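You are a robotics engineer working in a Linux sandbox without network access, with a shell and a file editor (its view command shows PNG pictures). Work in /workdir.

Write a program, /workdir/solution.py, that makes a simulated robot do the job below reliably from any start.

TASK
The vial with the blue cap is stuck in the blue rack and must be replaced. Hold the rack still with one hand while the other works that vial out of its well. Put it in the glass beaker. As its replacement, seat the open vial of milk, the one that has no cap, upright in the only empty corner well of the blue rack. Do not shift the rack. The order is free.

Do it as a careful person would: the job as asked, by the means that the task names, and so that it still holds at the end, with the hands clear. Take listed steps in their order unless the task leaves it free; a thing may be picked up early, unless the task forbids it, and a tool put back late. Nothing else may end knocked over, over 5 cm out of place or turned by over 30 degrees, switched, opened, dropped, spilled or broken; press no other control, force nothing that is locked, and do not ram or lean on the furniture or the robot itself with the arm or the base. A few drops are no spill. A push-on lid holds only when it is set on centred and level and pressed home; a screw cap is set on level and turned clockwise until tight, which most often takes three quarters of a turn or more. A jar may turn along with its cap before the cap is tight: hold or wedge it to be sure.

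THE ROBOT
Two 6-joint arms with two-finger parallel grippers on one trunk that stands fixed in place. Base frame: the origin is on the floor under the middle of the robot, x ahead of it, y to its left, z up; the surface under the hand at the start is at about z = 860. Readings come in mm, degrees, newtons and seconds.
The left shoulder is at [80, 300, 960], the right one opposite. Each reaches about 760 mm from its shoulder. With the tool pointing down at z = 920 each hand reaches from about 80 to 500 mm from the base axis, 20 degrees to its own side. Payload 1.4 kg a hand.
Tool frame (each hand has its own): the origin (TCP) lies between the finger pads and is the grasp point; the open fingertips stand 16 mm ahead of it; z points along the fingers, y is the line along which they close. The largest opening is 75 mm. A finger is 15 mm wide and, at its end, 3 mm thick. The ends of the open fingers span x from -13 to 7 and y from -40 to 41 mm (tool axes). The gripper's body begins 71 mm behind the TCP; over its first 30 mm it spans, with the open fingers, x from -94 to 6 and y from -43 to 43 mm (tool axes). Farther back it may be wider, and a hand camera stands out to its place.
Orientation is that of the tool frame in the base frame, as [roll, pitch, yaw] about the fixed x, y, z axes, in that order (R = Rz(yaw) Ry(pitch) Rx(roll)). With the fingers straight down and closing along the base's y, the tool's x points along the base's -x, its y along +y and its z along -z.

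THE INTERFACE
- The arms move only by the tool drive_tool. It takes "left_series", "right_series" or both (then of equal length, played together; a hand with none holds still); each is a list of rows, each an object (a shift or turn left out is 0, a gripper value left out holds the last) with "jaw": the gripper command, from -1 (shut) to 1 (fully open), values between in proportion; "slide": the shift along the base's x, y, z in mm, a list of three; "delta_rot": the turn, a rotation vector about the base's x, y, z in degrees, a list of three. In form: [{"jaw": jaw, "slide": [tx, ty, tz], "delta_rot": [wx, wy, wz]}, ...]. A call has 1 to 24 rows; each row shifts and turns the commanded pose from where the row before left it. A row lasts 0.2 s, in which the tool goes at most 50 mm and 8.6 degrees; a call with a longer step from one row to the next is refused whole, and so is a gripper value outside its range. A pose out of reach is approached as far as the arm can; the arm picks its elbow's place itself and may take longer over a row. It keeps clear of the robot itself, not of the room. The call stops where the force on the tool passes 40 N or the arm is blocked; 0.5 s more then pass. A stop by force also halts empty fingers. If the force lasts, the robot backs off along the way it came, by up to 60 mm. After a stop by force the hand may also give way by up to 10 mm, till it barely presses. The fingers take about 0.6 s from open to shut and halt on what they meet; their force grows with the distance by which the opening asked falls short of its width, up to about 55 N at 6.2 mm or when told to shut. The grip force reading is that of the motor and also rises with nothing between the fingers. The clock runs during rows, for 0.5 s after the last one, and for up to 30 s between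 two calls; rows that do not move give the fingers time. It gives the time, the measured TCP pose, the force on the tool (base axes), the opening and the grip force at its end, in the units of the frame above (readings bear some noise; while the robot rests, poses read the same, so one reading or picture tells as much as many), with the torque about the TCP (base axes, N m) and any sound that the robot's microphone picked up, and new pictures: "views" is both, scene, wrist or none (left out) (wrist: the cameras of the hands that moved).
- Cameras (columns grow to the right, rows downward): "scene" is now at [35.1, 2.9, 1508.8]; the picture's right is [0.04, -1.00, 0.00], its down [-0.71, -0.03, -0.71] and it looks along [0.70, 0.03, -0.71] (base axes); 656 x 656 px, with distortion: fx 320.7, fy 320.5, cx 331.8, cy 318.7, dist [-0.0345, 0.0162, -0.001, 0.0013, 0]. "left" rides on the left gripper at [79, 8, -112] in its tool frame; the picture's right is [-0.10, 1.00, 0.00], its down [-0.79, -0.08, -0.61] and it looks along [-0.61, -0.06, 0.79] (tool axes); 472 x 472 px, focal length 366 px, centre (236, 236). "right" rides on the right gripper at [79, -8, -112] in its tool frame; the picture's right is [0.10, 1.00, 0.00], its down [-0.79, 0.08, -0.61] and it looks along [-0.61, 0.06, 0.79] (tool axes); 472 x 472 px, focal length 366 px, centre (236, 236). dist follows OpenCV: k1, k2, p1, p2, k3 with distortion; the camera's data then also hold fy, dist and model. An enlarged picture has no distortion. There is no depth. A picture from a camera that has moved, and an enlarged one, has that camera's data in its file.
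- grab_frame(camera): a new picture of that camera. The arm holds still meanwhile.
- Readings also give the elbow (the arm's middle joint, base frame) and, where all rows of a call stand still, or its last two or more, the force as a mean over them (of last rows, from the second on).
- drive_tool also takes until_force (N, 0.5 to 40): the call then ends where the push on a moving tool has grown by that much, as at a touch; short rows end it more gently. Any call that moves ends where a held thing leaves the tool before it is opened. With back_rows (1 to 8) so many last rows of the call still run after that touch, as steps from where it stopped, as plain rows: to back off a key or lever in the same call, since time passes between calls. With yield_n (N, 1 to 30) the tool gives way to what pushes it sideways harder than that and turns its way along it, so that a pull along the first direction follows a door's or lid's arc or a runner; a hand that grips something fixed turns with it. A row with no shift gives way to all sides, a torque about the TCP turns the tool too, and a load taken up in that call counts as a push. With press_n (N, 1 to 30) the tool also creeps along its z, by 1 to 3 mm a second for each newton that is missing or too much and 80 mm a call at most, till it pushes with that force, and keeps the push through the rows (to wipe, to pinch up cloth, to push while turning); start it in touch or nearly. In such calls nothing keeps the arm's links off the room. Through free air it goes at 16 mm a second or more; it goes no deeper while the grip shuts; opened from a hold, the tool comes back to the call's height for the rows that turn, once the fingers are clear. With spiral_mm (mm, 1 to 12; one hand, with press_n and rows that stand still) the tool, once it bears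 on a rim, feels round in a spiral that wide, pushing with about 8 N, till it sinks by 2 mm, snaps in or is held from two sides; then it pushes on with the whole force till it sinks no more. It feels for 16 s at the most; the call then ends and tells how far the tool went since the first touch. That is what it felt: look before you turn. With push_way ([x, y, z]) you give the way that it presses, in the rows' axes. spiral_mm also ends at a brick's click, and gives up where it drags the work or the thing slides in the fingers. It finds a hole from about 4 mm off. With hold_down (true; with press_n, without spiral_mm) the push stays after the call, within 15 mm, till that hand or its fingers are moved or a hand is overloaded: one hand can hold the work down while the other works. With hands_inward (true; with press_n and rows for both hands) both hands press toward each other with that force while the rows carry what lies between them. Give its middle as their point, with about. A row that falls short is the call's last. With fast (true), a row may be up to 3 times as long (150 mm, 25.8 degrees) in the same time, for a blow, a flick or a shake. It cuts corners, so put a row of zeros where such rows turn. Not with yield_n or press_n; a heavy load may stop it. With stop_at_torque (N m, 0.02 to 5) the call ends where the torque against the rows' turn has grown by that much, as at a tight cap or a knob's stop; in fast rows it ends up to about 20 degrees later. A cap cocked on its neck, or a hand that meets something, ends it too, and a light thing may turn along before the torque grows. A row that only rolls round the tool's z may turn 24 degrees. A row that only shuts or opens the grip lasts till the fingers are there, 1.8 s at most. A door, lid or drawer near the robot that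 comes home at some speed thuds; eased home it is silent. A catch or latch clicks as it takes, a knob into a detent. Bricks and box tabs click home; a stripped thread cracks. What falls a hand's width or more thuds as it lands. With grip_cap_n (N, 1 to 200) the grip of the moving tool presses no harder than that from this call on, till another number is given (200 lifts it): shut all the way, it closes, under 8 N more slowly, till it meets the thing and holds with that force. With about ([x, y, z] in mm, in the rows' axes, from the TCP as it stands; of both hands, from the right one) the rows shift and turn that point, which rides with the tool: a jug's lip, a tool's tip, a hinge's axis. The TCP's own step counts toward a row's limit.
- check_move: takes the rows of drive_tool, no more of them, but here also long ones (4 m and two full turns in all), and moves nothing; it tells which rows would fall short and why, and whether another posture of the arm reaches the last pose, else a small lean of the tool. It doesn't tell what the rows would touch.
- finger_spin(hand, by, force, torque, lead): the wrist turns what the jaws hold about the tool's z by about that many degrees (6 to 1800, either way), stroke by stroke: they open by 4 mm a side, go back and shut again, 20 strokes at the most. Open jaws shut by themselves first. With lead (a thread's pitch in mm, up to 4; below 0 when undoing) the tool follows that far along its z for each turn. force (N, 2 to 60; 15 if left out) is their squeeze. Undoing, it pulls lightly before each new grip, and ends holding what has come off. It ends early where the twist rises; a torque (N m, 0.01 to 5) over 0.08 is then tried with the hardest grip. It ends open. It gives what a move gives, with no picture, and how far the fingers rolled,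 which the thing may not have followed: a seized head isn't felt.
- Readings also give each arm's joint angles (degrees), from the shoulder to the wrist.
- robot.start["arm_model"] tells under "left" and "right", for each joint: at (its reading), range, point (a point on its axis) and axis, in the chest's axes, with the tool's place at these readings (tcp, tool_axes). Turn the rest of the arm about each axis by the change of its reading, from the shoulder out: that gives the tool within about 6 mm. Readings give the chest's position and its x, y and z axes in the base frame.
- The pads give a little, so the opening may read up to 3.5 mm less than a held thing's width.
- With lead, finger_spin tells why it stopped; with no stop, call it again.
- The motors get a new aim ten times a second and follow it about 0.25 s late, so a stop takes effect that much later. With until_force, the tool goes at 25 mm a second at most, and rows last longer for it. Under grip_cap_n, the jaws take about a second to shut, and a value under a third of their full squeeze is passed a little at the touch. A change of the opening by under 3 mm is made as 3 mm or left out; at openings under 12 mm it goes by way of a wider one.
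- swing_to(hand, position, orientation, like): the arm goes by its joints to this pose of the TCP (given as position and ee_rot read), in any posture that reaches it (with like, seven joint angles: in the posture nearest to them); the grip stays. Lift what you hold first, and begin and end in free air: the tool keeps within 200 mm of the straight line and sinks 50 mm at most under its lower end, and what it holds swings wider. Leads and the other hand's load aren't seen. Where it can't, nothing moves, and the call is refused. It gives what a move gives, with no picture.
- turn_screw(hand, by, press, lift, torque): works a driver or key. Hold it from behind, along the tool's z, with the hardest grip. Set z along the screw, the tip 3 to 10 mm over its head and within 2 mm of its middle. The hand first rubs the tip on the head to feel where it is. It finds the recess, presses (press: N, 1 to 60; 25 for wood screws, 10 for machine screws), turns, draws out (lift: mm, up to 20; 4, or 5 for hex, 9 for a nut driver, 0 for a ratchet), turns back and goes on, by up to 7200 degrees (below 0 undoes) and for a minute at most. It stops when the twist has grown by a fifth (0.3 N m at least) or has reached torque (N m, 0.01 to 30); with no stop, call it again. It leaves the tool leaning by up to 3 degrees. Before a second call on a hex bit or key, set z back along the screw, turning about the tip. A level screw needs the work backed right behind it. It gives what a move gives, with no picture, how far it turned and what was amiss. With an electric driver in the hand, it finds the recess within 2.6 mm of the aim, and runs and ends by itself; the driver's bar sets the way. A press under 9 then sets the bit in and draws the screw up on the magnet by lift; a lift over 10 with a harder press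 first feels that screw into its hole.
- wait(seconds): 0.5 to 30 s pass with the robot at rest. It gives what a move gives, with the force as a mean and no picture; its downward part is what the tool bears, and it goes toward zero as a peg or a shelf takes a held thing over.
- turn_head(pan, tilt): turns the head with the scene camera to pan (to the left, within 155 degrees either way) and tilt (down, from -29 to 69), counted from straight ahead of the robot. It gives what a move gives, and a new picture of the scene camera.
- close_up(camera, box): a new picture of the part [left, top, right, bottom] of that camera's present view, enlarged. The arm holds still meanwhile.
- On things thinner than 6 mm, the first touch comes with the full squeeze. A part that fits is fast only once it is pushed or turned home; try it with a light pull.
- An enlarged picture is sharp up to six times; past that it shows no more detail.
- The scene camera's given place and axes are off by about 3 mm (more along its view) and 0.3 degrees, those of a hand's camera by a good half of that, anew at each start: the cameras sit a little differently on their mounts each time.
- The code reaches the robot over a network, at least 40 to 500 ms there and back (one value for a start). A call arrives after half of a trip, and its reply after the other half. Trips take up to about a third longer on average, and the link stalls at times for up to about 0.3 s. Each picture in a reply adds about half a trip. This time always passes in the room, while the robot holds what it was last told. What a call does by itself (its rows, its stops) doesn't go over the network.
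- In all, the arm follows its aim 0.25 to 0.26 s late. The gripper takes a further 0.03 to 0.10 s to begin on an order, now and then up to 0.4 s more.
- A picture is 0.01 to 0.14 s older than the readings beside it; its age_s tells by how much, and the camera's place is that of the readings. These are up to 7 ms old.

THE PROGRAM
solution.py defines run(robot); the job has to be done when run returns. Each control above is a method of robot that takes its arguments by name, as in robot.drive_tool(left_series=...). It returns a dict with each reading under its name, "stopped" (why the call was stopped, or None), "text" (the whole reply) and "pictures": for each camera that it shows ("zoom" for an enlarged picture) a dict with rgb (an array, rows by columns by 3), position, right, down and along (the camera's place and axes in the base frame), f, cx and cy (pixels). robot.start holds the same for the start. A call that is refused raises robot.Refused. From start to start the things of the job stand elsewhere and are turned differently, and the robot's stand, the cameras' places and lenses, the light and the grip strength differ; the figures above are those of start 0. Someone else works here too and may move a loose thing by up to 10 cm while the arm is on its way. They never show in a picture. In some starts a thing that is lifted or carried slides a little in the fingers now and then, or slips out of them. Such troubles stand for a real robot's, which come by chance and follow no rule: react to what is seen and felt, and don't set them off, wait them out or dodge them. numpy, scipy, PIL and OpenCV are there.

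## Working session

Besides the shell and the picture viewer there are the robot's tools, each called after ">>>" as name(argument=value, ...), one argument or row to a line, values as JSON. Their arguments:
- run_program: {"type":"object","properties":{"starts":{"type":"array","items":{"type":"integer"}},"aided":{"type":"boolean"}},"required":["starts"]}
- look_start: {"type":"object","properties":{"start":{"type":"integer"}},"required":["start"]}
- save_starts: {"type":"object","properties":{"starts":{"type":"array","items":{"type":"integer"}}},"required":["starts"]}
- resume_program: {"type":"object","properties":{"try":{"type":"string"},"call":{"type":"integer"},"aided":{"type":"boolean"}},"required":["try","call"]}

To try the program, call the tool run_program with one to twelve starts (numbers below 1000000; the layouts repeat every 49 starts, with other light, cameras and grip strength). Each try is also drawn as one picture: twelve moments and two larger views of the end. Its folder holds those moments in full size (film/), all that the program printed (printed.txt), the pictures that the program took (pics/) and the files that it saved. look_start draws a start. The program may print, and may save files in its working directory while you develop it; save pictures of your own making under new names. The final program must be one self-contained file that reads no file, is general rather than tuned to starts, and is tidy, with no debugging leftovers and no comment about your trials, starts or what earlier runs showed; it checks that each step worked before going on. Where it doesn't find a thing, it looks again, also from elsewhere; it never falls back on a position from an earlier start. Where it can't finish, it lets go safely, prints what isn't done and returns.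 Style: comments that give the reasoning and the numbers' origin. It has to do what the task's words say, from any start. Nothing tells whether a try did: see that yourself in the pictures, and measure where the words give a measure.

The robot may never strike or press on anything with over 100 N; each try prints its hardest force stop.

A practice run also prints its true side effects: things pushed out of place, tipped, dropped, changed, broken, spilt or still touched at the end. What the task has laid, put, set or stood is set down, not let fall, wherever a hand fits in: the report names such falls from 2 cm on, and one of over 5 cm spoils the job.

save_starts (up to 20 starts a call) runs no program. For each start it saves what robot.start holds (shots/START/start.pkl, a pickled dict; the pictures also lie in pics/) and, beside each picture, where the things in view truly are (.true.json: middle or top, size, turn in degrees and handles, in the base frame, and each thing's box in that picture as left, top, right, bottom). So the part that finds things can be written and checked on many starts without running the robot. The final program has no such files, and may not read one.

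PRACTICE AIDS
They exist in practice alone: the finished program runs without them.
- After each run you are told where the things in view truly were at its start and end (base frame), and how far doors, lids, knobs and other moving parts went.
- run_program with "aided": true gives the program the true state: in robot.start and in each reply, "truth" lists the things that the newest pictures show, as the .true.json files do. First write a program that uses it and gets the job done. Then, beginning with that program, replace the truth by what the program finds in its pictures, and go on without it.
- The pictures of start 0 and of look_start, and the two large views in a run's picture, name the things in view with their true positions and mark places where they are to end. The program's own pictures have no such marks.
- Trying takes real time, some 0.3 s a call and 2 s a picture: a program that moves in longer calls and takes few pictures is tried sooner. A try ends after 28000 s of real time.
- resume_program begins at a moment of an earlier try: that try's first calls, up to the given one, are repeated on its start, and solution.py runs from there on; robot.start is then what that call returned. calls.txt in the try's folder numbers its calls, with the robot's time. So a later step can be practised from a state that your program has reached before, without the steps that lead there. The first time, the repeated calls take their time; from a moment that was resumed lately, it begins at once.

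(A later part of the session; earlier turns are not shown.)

View /workdir/dev/m2.png

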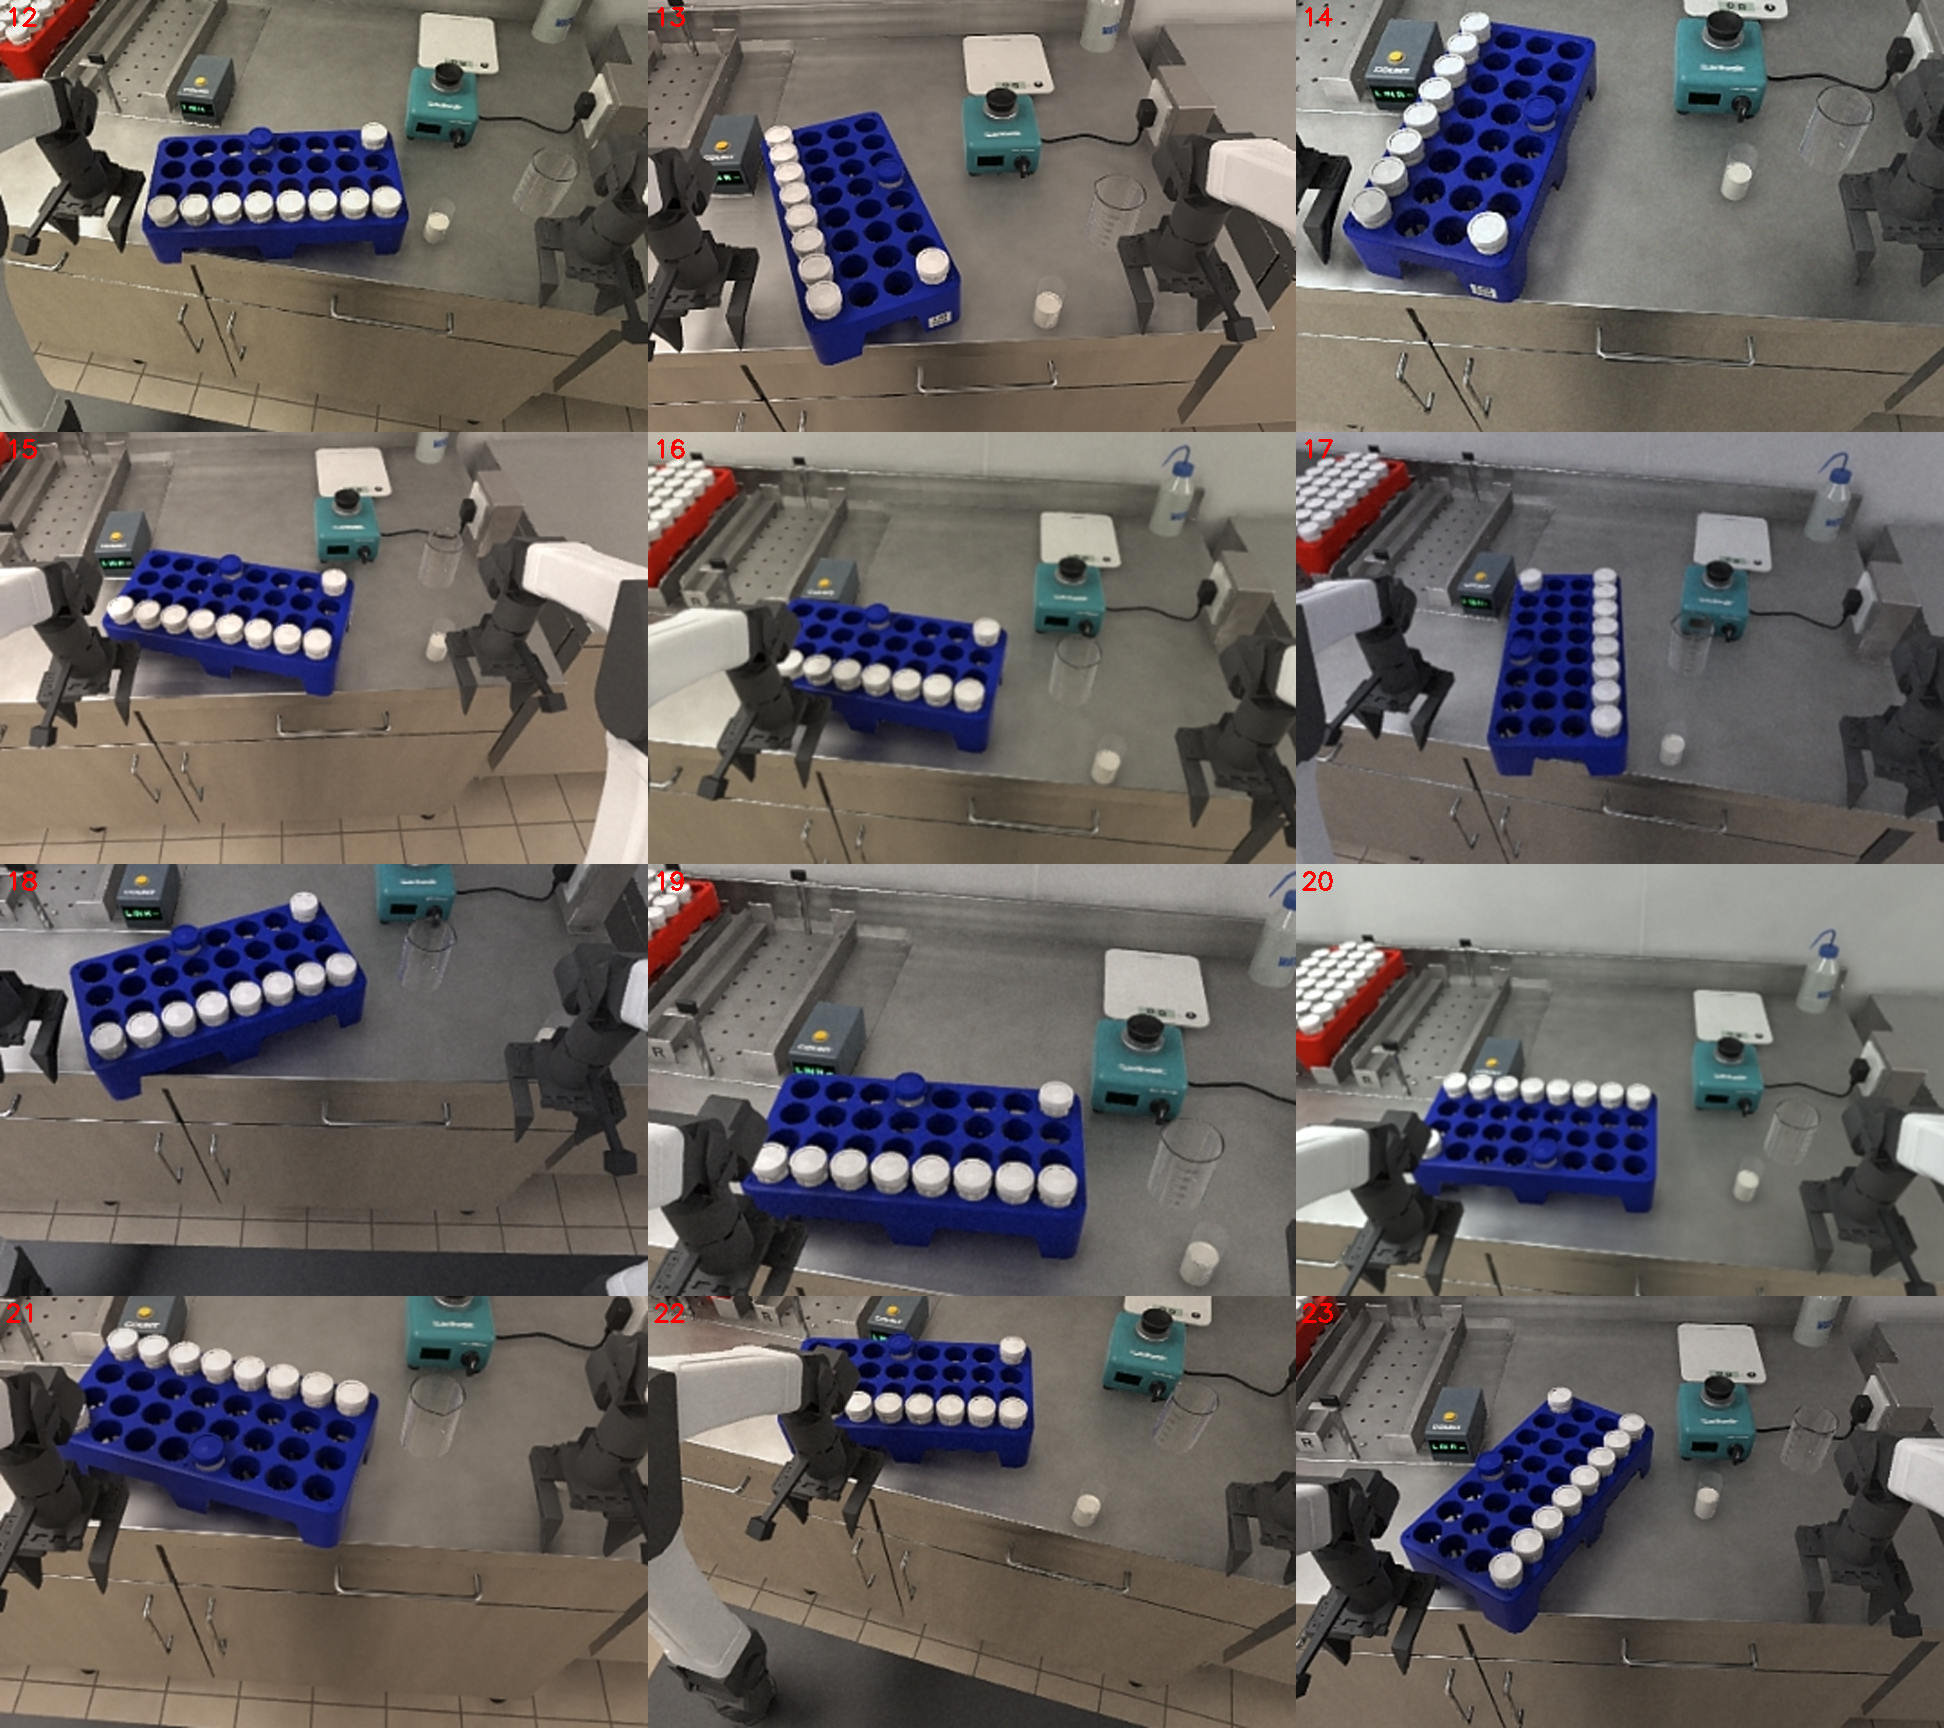

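View /workdir/dev/m3.png

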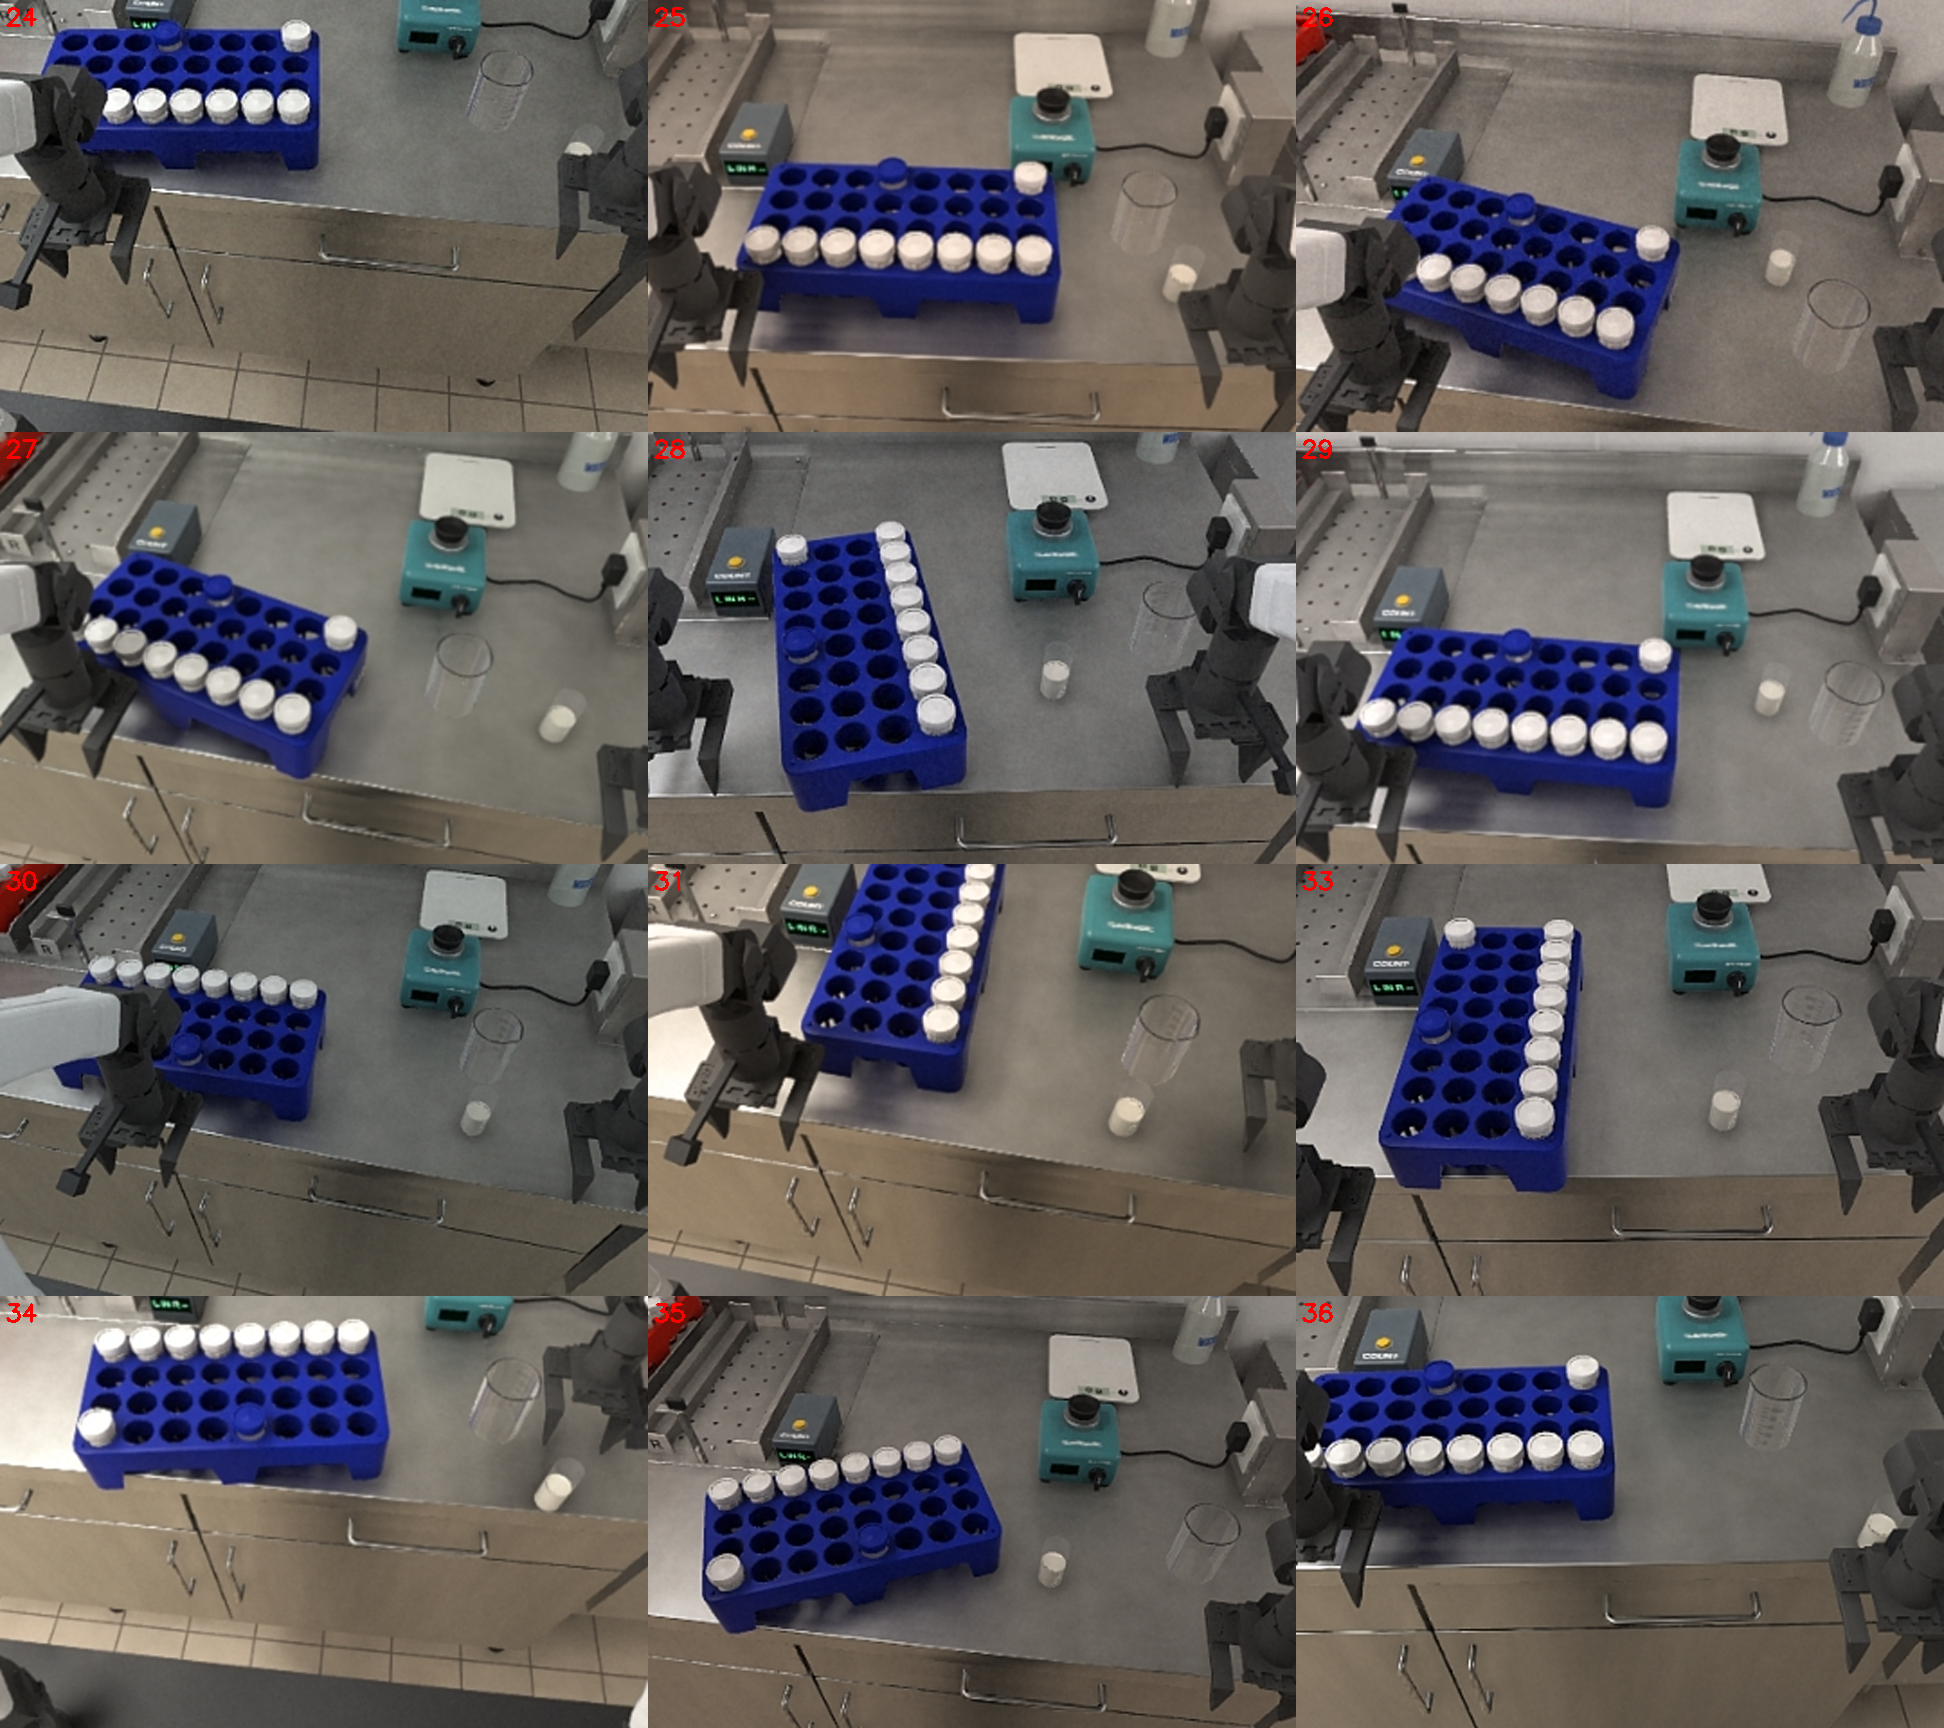

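View /workdir/dev/m4.png

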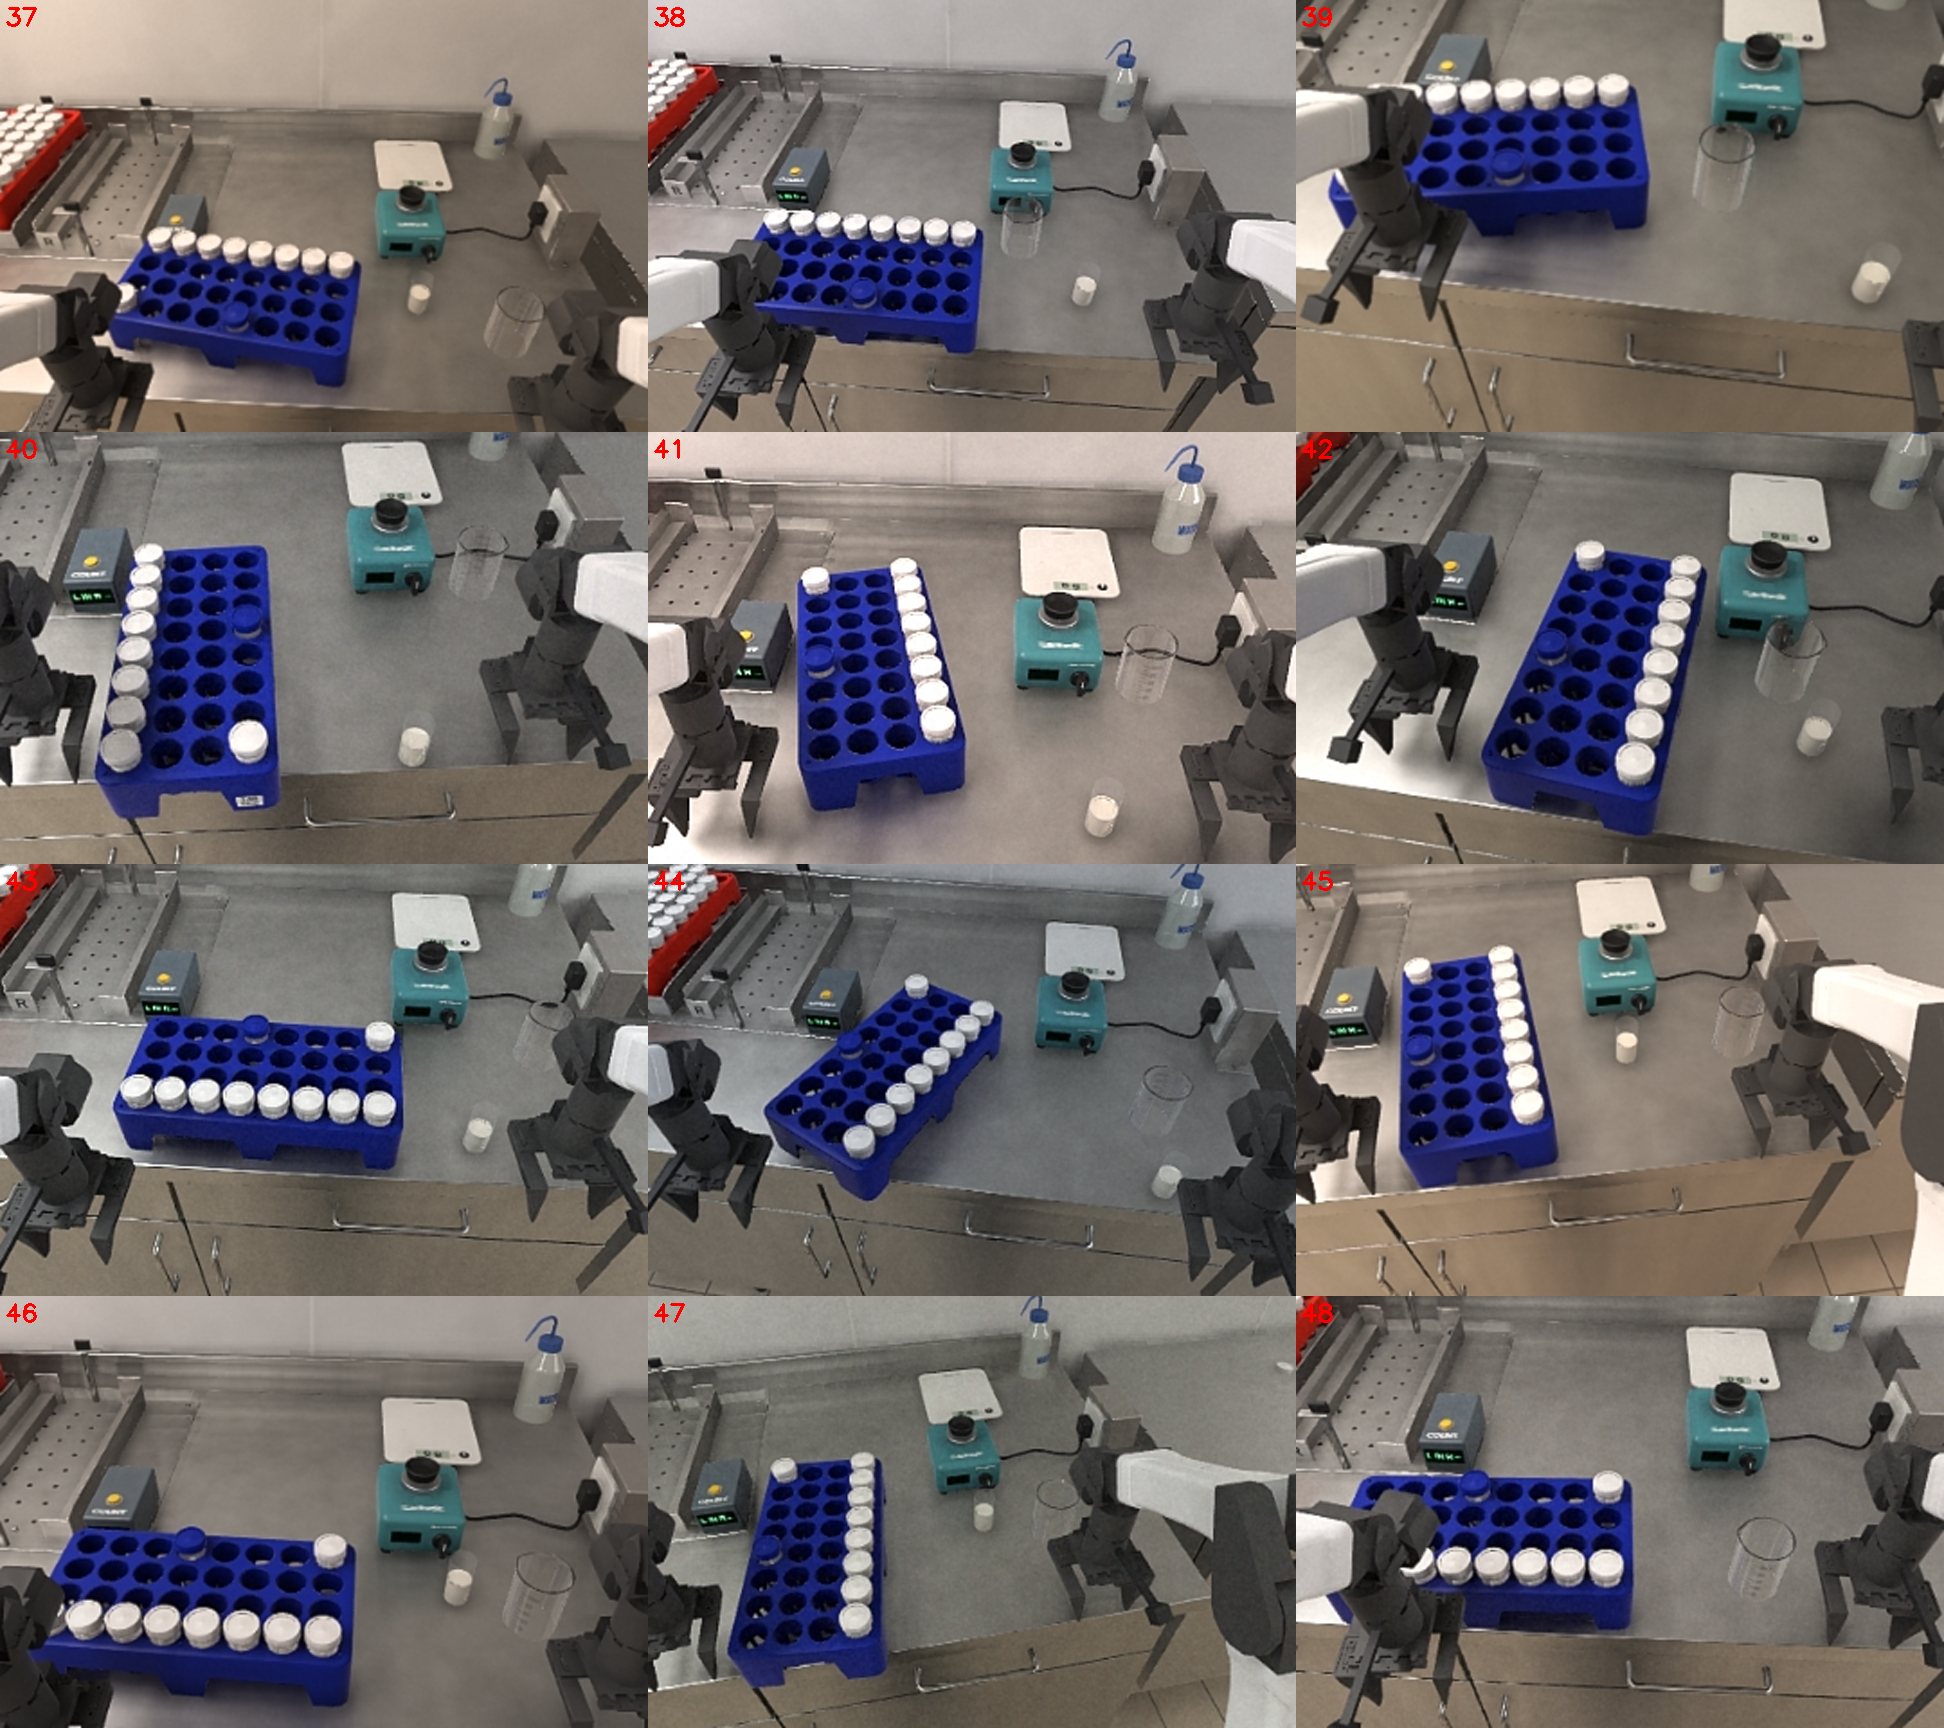

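```bash
cd /workdir; cat > dev/lay.py <<'E'
import pickle, json, numpy as np
IDS=[k for k in range(49) if k!=32]
def truth(i):
    t=json.load(open(f'/workdir/shots/{i}/pics/000_scene.true.json'))['things']
    g=lambda n:[x for x in t if x['name']==n]
    r=g('sample rack')[0]; b=g('lab beaker')[0]; v=[x for x in g('spare vial') if x['centre'][2]<910][0]
    return dict(rack=np.array(r['centre'][:2]),yaw=r['yaw'],beaker=np.array(b['centre'][:2]),milk=np.array(v['centre'][:2]),all=t)
def rk(L,u,v):
    a=np.radians(L['yaw']); return L['rack']+np.array([[np.cos(a),-np.sin(a)],[np.sin(a),np.cos(a)]])@[u,v]
if __name__=='__main__':
    S={'L':np.array([60,300]),'R':np.array([60,-300])}
    for i in IDS:
        L=truth(i)
        d=lambda p:'%4d,%4d L%4d R%4d'%(p[0],p[1],np.linalg.norm(p-S['L']),np.linalg.norm(p-S['R']))
        dr=[x for x in L['all'] if x['name']=='right bench drawer']
        print('%2d yaw%5d'%(i,L['yaw']),'blue',d(rk(L,23,-69)),'| corner',d(rk(L,161,-69)),'| beaker',d(L['beaker']),'| milk',d(L['milk']), dr[0]['handles'] if dr else '',dr[0]['axis'] if dr else '')
    P=[]
    for i in IDS:
        L=truth(i);a=np.radians(L['yaw']);R=np.array([[np.cos(a),np.sin(a)],[-np.sin(a),np.cos(a)]])
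        for x in L['all']:
            if x['name']=='vial cap': P.append(R@(np.array(x['centre'][:2])-L['rack']))
    P=np.array(P); k=np.round((P+[161,69])/46).astype(int)
    for key in sorted(set(map(tuple,k))):
        m=(k==key).all(1); print(key,m.sum(),P[m].mean(0).round(1),P[m].std(0).round(1))
E
python3 dev/lay.py; grep -h -o '"name": "tray 5[^}]*' shots/3/pics/000_scene.true.json;  grep -h -o '"name": "vortex mixer"[^}]*' shots/31/pics/000_scene.true.json; grep -h -o '"name": "count[^}]*' shots/31/pics/000_scene.true.json; grep -h -o '"name": "mixer cup[^}]*' shots/34/pics/000_scene.true.json
```

```text
 0 yaw   16 blue  675, 127 L 638 R 748 | corner  807, 165 L 759 R 880 | beaker  514, -64 L 581 R 511 | milk  530,-209 L 692 R 478 [[388.0, -13.0, 740.0]] [-1.0, 0.0, 0.0]
 1 yaw  108 blue  592, 253 L 534 R 767 | corner  549, 384 L 497 R 841 | beaker  594, -60 L 644 R 585 | milk  518,-238 L 706 R 462  
 2 yaw   -6 blue  662, 121 L 628 R 735 | corner  799, 107 L 764 R 844 | beaker  550,-121 L 646 R 521 | milk  459,-215 L 651 R 407 [[338.0, -13.0, 740.0]] [-1.0, 0.0, 0.0]
 3 yaw   -1 blue  585,  56 L 579 R 635 | corner  723,  54 L 707 R 752 | beaker  618,-194 L 745 R 567 | milk  520,-160 L 650 R 480  
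 4 yaw -101 blue  453, 275 L 394 R 697 | corner  427, 140 L 400 R 573 | beaker  623, -88 L 683 R 601 | milk  539,-120 L 637 R 511  
 5 yaw  180 blue  688, 236 L 631 R 825 | corner  550, 236 L 494 R 726 | beaker  571,-247 L 748 R 513 | milk  507, -89 L 592 R 494 [[438.0, -63.0, 740.0]] [-1.0, 0.0, 0.0]
 6 yaw  170 blue  702, 196 L 650 R 812 | corner  566, 220 L 512 R 726 | beaker  600,-318 L 820 R 540 | milk  481,-144 L 611 R 448 [[438.0, -113.0, 740.0]] [-1.0, 0.0, 0.0]
 7 yaw  -93 blue  486, 179 L 443 R 642 | corner  479,  41 L 492 R 541 | beaker  685,-290 L 859 R 625 | milk  583,-105 L 661 R 558 [[438.0, -63.0, 740.0]] [-1.0, 0.0, 0.0]
 8 yaw  -25 blue  547, 155 L 508 R 667 | corner  672,  97 L 645 R 730 | beaker  619,-242 L 778 R 562 | milk  506, -92 L 593 R 492 [[388.0, -13.0, 740.0]] [-1.0, 0.0, 0.0]
 9 yaw  -73 blue  438, 164 L 402 R 599 | corner  479,  32 L 496 R 535 | beaker  457, -96 L 560 R 446 | milk  505,-285 L 735 R 445 [[338.0, -63.0, 740.0]] [-1.0, 0.0, 0.0]
10 yaw  180 blue  519, 229 L 464 R 700 | corner  381, 229 L 328 R 618 | beaker  527,-261 L 729 R 468 | milk  548, -54 L 602 R 546 [[388.0, -63.0, 740.0]] [-1.0, 0.0, 0.0]
11 yaw  -93 blue  455, 144 L 425 R 595 | corner  448,   6 L 486 R 495 | beaker  521,-163 L 653 R 480 | milk  439, -78 L 535 R 439  
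12 yaw  103 blue  571, 187 L 523 R 706 | corner  540, 322 L 480 R 785 | beaker  600,-276 L 789 R 540 | milk  498,-108 L 598 R 478  
13 yaw   19 blue  629,  69 L 614 R 678 | corner  759, 114 L 723 R 813 | beaker  575,-257 L 758 R 516 | milk  429,-140 L 574 R 402 [[388.0, -63.0, 740.0]] [-1.0, 0.0, 0.0]
14 yaw  -10 blue  561, 124 L 531 R 656 | corner  697, 100 L 668 R 752 | beaker  601,-258 L 777 R 542 | milk  528,-128 L 634 R 498  
15 yaw   75 blue  655, 110 L 625 R 723 | corner  691, 243 L 633 R 833 | beaker  713,-282 L 874 R 653 | milk  517,-240 L 707 R 460  
16 yaw   84 blue  673, 217 L 618 R 802 | corner  687, 354 L 629 R 906 | beaker  623,-111 L 697 R 593 | milk  466,-151 L 606 R 432  
17 yaw -169 blue  530, 249 L 472 R 723 | corner  394, 223 L 343 R 620 | beaker  640, -20 L 662 R 644 | milk  436, -10 L 487 R 474 [[388.0, -13.0, 740.0]] [-1.0, 0.0, 0.0]
18 yaw  113 blue  573, 193 L 524 R 711 | corner  519, 320 L 460 R 771 | beaker  592,-164 L 705 R 549 | milk  451,-327 L 738 R 391  
19 yaw   94 blue  620, 184 L 571 R 740 | corner  610, 322 L 551 R 831 | beaker  593,-159 L 703 R 551 | milk  473,-174 L 628 R 431  
20 yaw  -89 blue  500, 144 L 466 R 625 | corner  502,   6 L 531 R 538 | beaker  625,-255 L 791 R 566 | milk  525,-174 L 664 R 481 [[388.0, -113.0, 740.0]] [-1.0, 0.0, 0.0]
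21 yaw -104 blue  455, 152 L 422 R 600 | corner  422,  18 L 458 R 482 | beaker  570,-124 L 663 R 539 | milk  515,-307 L 758 R 455 [[388.0, -113.0, 740.0]] [-1.0, 0.0, 0.0]
22 yaw  103 blue  617, 288 L 557 R 810 | corner  586, 423 L 540 R 894 | beaker  634,-181 L 748 R 586 | milk  432, -59 L 516 R 443  
23 yaw  151 blue  592, 196 L 542 R 727 | corner  471, 263 L 413 R 697 | beaker  724,-312 L 903 R 664 | milk  595,-134 L 688 R 560 [[388.0, -113.0, 740.0]] [-1.0, 0.0, 0.0]
24 yaw   96 blue  654, 284 L 594 R 833 | corner  639, 421 L 592 R 925 | beaker  640,-191 L 759 R 590 | milk  551,-298 L 773 R 491 [[438.0, -63.0, 740.0]] [-1.0, 0.0, 0.0]
25 yaw   89 blue  673, 114 L 640 R 740 | corner  675, 252 L 617 R 827 | beaker  652,-223 L 789 R 596 | milk  555,-259 L 746 R 496  
26 yaw   78 blue  622, 206 L 570 R 756 | corner  650, 341 L 592 R 871 | beaker  515,-195 L 672 R 466 | milk  633,-149 L 727 R 592  
27 yaw   76 blue  552, 249 L 495 R 738 | corner  585, 383 L 532 R 862 | beaker  503, -89 L 589 R 490 | milk  470,-222 L 663 R 417  
28 yaw -169 blue  548, 174 L 504 R 680 | corner  412, 148 L 384 R 570 | beaker  615,-292 L 811 R 555 | milk  545,-139 L 654 R 511 [[388.0, -113.0, 740.0]] [-1.0, 0.0, 0.0]
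29 yaw   86 blue  573, 152 L 534 R 684 | corner  583, 289 L 523 R 788 | beaker  526,-279 L 743 R 466 | milk  556,-193 L 699 R 507  
30 yaw  -88 blue  469, 278 L 410 R 709 | corner  474, 140 L 444 R 605 | beaker  606,-143 L 703 R 568 | milk  489,-129 L 606 R 461  
31 yaw  179 blue  593, 246 L 535 R 763 | corner  455, 248 L 398 R 676 | beaker  510,-154 L 639 R 473 | milk  410,-121 L 547 R 393 [[338.0, -63.0, 740.0]] [-1.0, 0.0, 0.0]
33 yaw  178 blue  605, 205 L 553 R 743 | corner  467, 210 L 417 R 653 | beaker  636,-260 L 803 R 577 | milk  528,-146 L 646 R 492 [[438.0, -113.0, 740.0]] [-1.0, 0.0, 0.0]
34 yaw  -81 blue  433, 125 L 412 R 566 | corner  455, -10 L 502 R 489 | beaker  535,-200 L 689 R 485 | milk  416,-262 L 665 R 358 [[388.0, -113.0, 740.0]] [-1.0, 0.0, 0.0]
35 yaw  -67 blue  442, 166 L 404 R 603 | corner  496,  39 L 508 R 553 | beaker  519,-273 L 734 R 459 | milk  474, -71 L 555 R 473 [[338.0, -63.0, 740.0]] [-1.0, 0.0, 0.0]
36 yaw   91 blue  678, 197 L 627 R 793 | corner  676, 335 L 617 R 884 | beaker  661,-234 L 803 R 604 | milk  470,-332 L 753 R 411  
37 yaw  -98 blue  484, 134 L 455 R 607 | corner  465,  -1 L 505 R 503 | beaker  526,-297 L 757 R 466 | milk  594,-159 L 704 R 552 [[388.0, -113.0, 740.0]] [-1.0, 0.0, 0.0]
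38 yaw  -91 blue  470, 183 L 426 R 634 | corner  468,  45 L 481 R 534 | beaker  674, -58 L 710 R 659 | milk  558,-163 L 679 R 516  
39 yaw  -79 blue  563, 201 L 513 R 710 | corner  589,  65 L 579 R 643 | beaker  641, -62 L 684 R 627 | milk  499,-239 L 695 R 443  
40 yaw    2 blue  572,  56 L 567 R 624 | corner  710,  61 L 692 R 744 | beaker  720,-290 L 885 R 660 | milk  417,-145 L 570 R 389 [[388.0, -113.0, 740.0]] [-1.0, 0.0, 0.0]
41 yaw -166 blue  611, 218 L 557 R 757 | corner  478, 185 L 433 R 640 | beaker  677,-232 L 814 R 620 | milk  440,-147 L 586 R 409 [[338.0, -63.0, 740.0]] [-1.0, 0.0, 0.0]
42 yaw  174 blue  526, 159 L 487 R 654 | corner  389, 173 L 352 R 576 | beaker  589,-144 L 690 R 551 | milk  492,-175 L 642 R 449 [[338.0, -63.0, 740.0]] [-1.0, 0.0, 0.0]
43 yaw   88 blue  638, 117 L 606 R 713 | corner  643, 255 L 585 R 805 | beaker  698,-333 L 898 R 638 | milk  514,-208 L 681 R 463  
44 yaw  155 blue  581, 254 L 523 R 760 | corner  456, 312 L 396 R 729 | beaker  567,-246 L 745 R 509 | milk  437,-246 L 663 R 380 [[388.0, -63.0, 740.0]] [-1.0, 0.0, 0.0]
45 yaw -173 blue  574, 200 L 524 R 718 | corner  437, 183 L 395 R 613 | beaker  619,-288 L 811 R 559 | milk  611,-105 L 683 R 584 [[388.0, -63.0, 740.0]] [-1.0, 0.0, 0.0]
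46 yaw   89 blue  620, 203 L 568 R 753 | corner  622, 341 L 564 R 853 | beaker  595,-249 L 766 R 537 | milk  630,-156 L 729 R 587  
47 yaw  176 blue  547, 182 L 501 R 686 | corner  410, 192 L 366 R 603 | beaker  583,-284 L 783 R 523 | milk  620,-168 L 729 R 575 [[388.0, -113.0, 740.0]] [-1.0, 0.0, 0.0]
48 yaw   92 blue  572, 211 L 519 R 723 | corner  567, 349 L 509 R 824 | beaker  496,-177 L 646 R 453 | milk  528,-328 L 783 R 468  
(np.int64(0), np.int64(0)) 19 [-161.2  -68.8] [0.5 0.9]
(np.int64(0), np.int64(3)) 24 [-160.9   69.5] [0.5 0.9]
(np.int64(1), np.int64(3)) 25 [-114.9   69.3] [0.5 0.8]
(np.int64(2), np.int64(3)) 32 [-68.9  69.1] [0.5 0.6]
(np.int64(3), np.int64(3)) 43 [-23.1  69. ] [0.4 0.4]
(np.int64(4), np.int64(0)) 32 [ 23.1 -69. ] [0.4 0.4]
(np.int64(4), np.int64(3)) 39 [23.  69.1] [0.5 0.4]
(np.int64(5), np.int64(3)) 37 [69.  69.1] [0.5 0.5]
(np.int64(6), np.int64(3)) 29 [114.8  69.2] [0.4 0.8]
(np.int64(7), np.int64(3)) 26 [160.8  69.2] [0.5 1. ]
"name": "tray 5 rack front left well", "top": [723.0, 53.0, 885.0], "size": [38.0, 38.0], "yaw": -1.0
"name": "vortex mixer", "centre": [728.0, -110.0, 903.0], "size": [124.0, 140.0, 87.0], "yaw": -90.0, "tilt": 0, "foot_top_z": [860.0, 947.0], "box": [398, 205, 452, 264]
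"name": "count button", "centre": [678.0, 345.0, 932.0], "handles": [[678.0, 345.0, 936.0]], "moves": "slides", "axis": [0.0, 0.0, -1.0], "now": -0.0, "shut_open": [0.0, 3.0], "box": [247, 212, 254, 218]
"name": "mixer cup", "centre": [790.0, -160.0, 958.0], "moves": "slides", "axis": [0.0, 0.0, -1.0], "now": -0.0, "shut_open": [0.0, 4.0], "box": [415, 164, 435, 180]
```

```bash
cd /workdir; cat > dev/kin.py <<'E'
import numpy as np
from scipy.spatial.transform import Rotation as Rot
SIDE={'left':1,'right':-1}
UPPER,FORE,WRIST,TOOL_Z,TOOL_X=264.0,252.2,74.0,166.4,43.9
def toolR(az,tilt,roll=0):
    """fingers lean by tilt from straight down toward azimuth az; closing axis level"""
    R=Rot.from_euler('z',az,degrees=True)*Rot.from_euler('y',180-tilt,degrees=True)*Rot.from_euler('z',roll,degrees=True)
    return R.as_matrix()
def ik(hand,p,R):
    s=SIDE[hand]; base=np.array([60,300*s,960.])
    W=np.asarray(p)-TOOL_Z*R[:,2]-TOOL_X*R[:,0]-base
    az=np.arctan2(W[1],W[0]); e=np.array([np.cos(az),np.sin(az),0]); n=np.array([-e[1],e[0],0])
    z=R[:,2]; side=np.degrees(np.arcsin(np.clip(z@n,-1,1)))
    a5=np.arctan2(z@e,z[2])%(2*np.pi)  # from vertical up
    r=W@e-20-WRIST*np.sin(a5); h=W[2]-WRIST*np.cos(a5)
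    d=np.hypot(r,h)
    c=(d*d-UPPER**2-FORE**2)/(2*UPPER*FORE)
    if abs(c)>1: return None
    bend=np.arccos(c)
    q2=np.arctan2(r,h)-np.arctan2(FORE*np.sin(bend),UPPER+FORE*c)
    q4=np.degrees(bend)+13.78
    q5=np.degrees(a5)-np.degrees(q2)-q4
    a6=np.array([-np.cos(a5)*e[0],-np.cos(a5)*e[1],np.sin(a5)])  # = -x of unrolled tool
    x0=-a6; y0=np.cross(z,x0)
    roll=np.degrees(np.arctan2(R[:,0]@y0,R[:,0]@x0))
    return np.array([-s*np.degrees(az),np.degrees(q2),0,q4,q5,90+s*side,-s*roll])
def fk(model,q):
    p=np.array(model['tcp'],float);R=np.array(model['tool_axes'],float).T
    for j in range(6,-1,-1):
        ax=np.array(model['axis'][j]);
        if not ax.any(): continue
        M=Rot.from_rotvec(ax/np.linalg.norm(ax)*np.radians(q[j]-model['at'][j])).as_matrix()
        c=np.array(model['point'][j]); p=c+M@(p-c); R=M@R
    return p+[0,0,960],R
if __name__=='__main__':
    import pickle
    s=pickle.load(open('/workdir/shots/8/start.pkl','rb'))
    rng=np.random.default_rng(0)
    for h in SIDE:
        for k in range(4):
            q=np.array([rng.uniform(-50,50),rng.uniform(0,70),0,rng.uniform(20,100),rng.uniform(-20,60),rng.uniform(50,130),rng.uniform(-100,100)])
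            p,R=fk(s['arm_model'][h],q); print(h,q.round(1),(ik(h,p,R)-q).round(1))
E
python3 dev/kin.py
cat > solution.py <<'E'
import numpy as np, pickle, sys
from scipy.spatial.transform import Rotation as Rot
def toolR(az,tilt,roll=0):
    R=Rot.from_euler('z',az,degrees=True)*Rot.from_euler('y',180-tilt,degrees=True)*Rot.from_euler('z',roll,degrees=True)
    return R.as_matrix()
def run(robot):
    st={'r':robot.start}
    cmd={h:[np.array(robot.start[h+'_position']),Rot.from_euler('xyz',robot.start[h+'_ee_rot'],degrees=True).as_matrix()] for h in('left','right')}
    def go(h,p,R,step=40,jaw=None,**kw):
        p=np.array(p,float);d=p-cmd[h][0];w=Rot.from_matrix(R@cmd[h][1].T).as_rotvec(degrees=True)
        n=max(1,int(np.ceil(max(np.linalg.norm(d)/step,np.linalg.norm(w)/8))))
        rows=[{'slide':(d/n).tolist(),'delta_rot':(w/n).tolist()} for _ in range(n)]
        if jaw is not None: rows[0]['jaw']=jaw
        r=robot.drive_tool(**{h+'_series':rows},**kw)
        cmd[h]=[p,R]
        Rm=Rot.from_euler('xyz',r[h+'_ee_rot'],degrees=True).as_matrix()
        print(h,'cmd',p,'err',(np.array(r[h+'_position'])-p).round(1),Rot.from_matrix(Rm@R.T).as_rotvec(degrees=True).round(1),'F',r[h+'_ft_force'],r[h+'_joint angles'],r['stopped'],r['time'])
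        return r
    go('left',cmd['left'][0]+[0,0,200],cmd['left'][1])
    go('right',cmd['right'][0]+[0,0,200],cmd['right'][1])
    go('left',[300,480,1100],toolR(30,20))
    r=go('right',[300,-480,1100],toolR(-30,20),views='scene')
    print(r['text'])
    z=robot.close_up(camera='scene',box=[190,240,350,400])
    print(z['text'],{k:v for k,v in z['pictures']['zoom'].items() if k!='rgb'},z['pictures']['zoom']['rgb'].shape)
    robot.close_up(camera='scene',box=[340,290,450,400])
    go('right',[400,-200,1100],toolR(90,60))
    go('right',[400,0,1150],toolR(90,90),views='both')
    robot.close_up(camera='scene',box=[250,220,550,520])
    go('right',[400,-200,1100],toolR(60,45))
    go('right',[480,-209,1000],toolR(10,25),views='wrist')
    go('left',[520,200,1060],toolR(-15,35),views='wrist')
    go('left',[640,140,1020],toolR(-15,50),views='both')
    print(robot.grab_frame(camera='left')['text'])
E
```

```text
left [ 13.7  18.9   0.   23.3 -18.7 115.1  82.6] [ 0. -0.  0.  0. -0.  0. -0.]
left [ 10.7  51.1   0.   63.5  54.8 115.3 -99.5] [-0. -0.  0.  0. -0.  0. -0.]
left [ 35.7   2.4   0.   78.4  -5.9 119.1   8.3] [ 0.  0.  0.  0. -0.  0. -0.]
left [-20.   29.6   0.   22.3 -10.1 103.6  29.4] [ 0.  -0.   0.   0.1 -0.1  0.  -0. ]
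right [ 11.5  26.9   0.   99.8  58.5 104.8  30.1] [ 0. -0.  0. -0.  0. -0.  0.]
right [ 18.8  27.2   0.   30.8  37.7  92.  -38. ] [-0.  -0.1  0.   0.1 -0.1 -0.  -0. ]
right [ -1.4  62.3   0.   94.7   8.6  95.7 -35.6] [-0. -0.  0.  0. -0. -0. -0.]
right [ 9.4 23.7  0.  51.3 51.2 68.2 24.6] [-0. -0.  0.  0. -0. -0.  0.]
```

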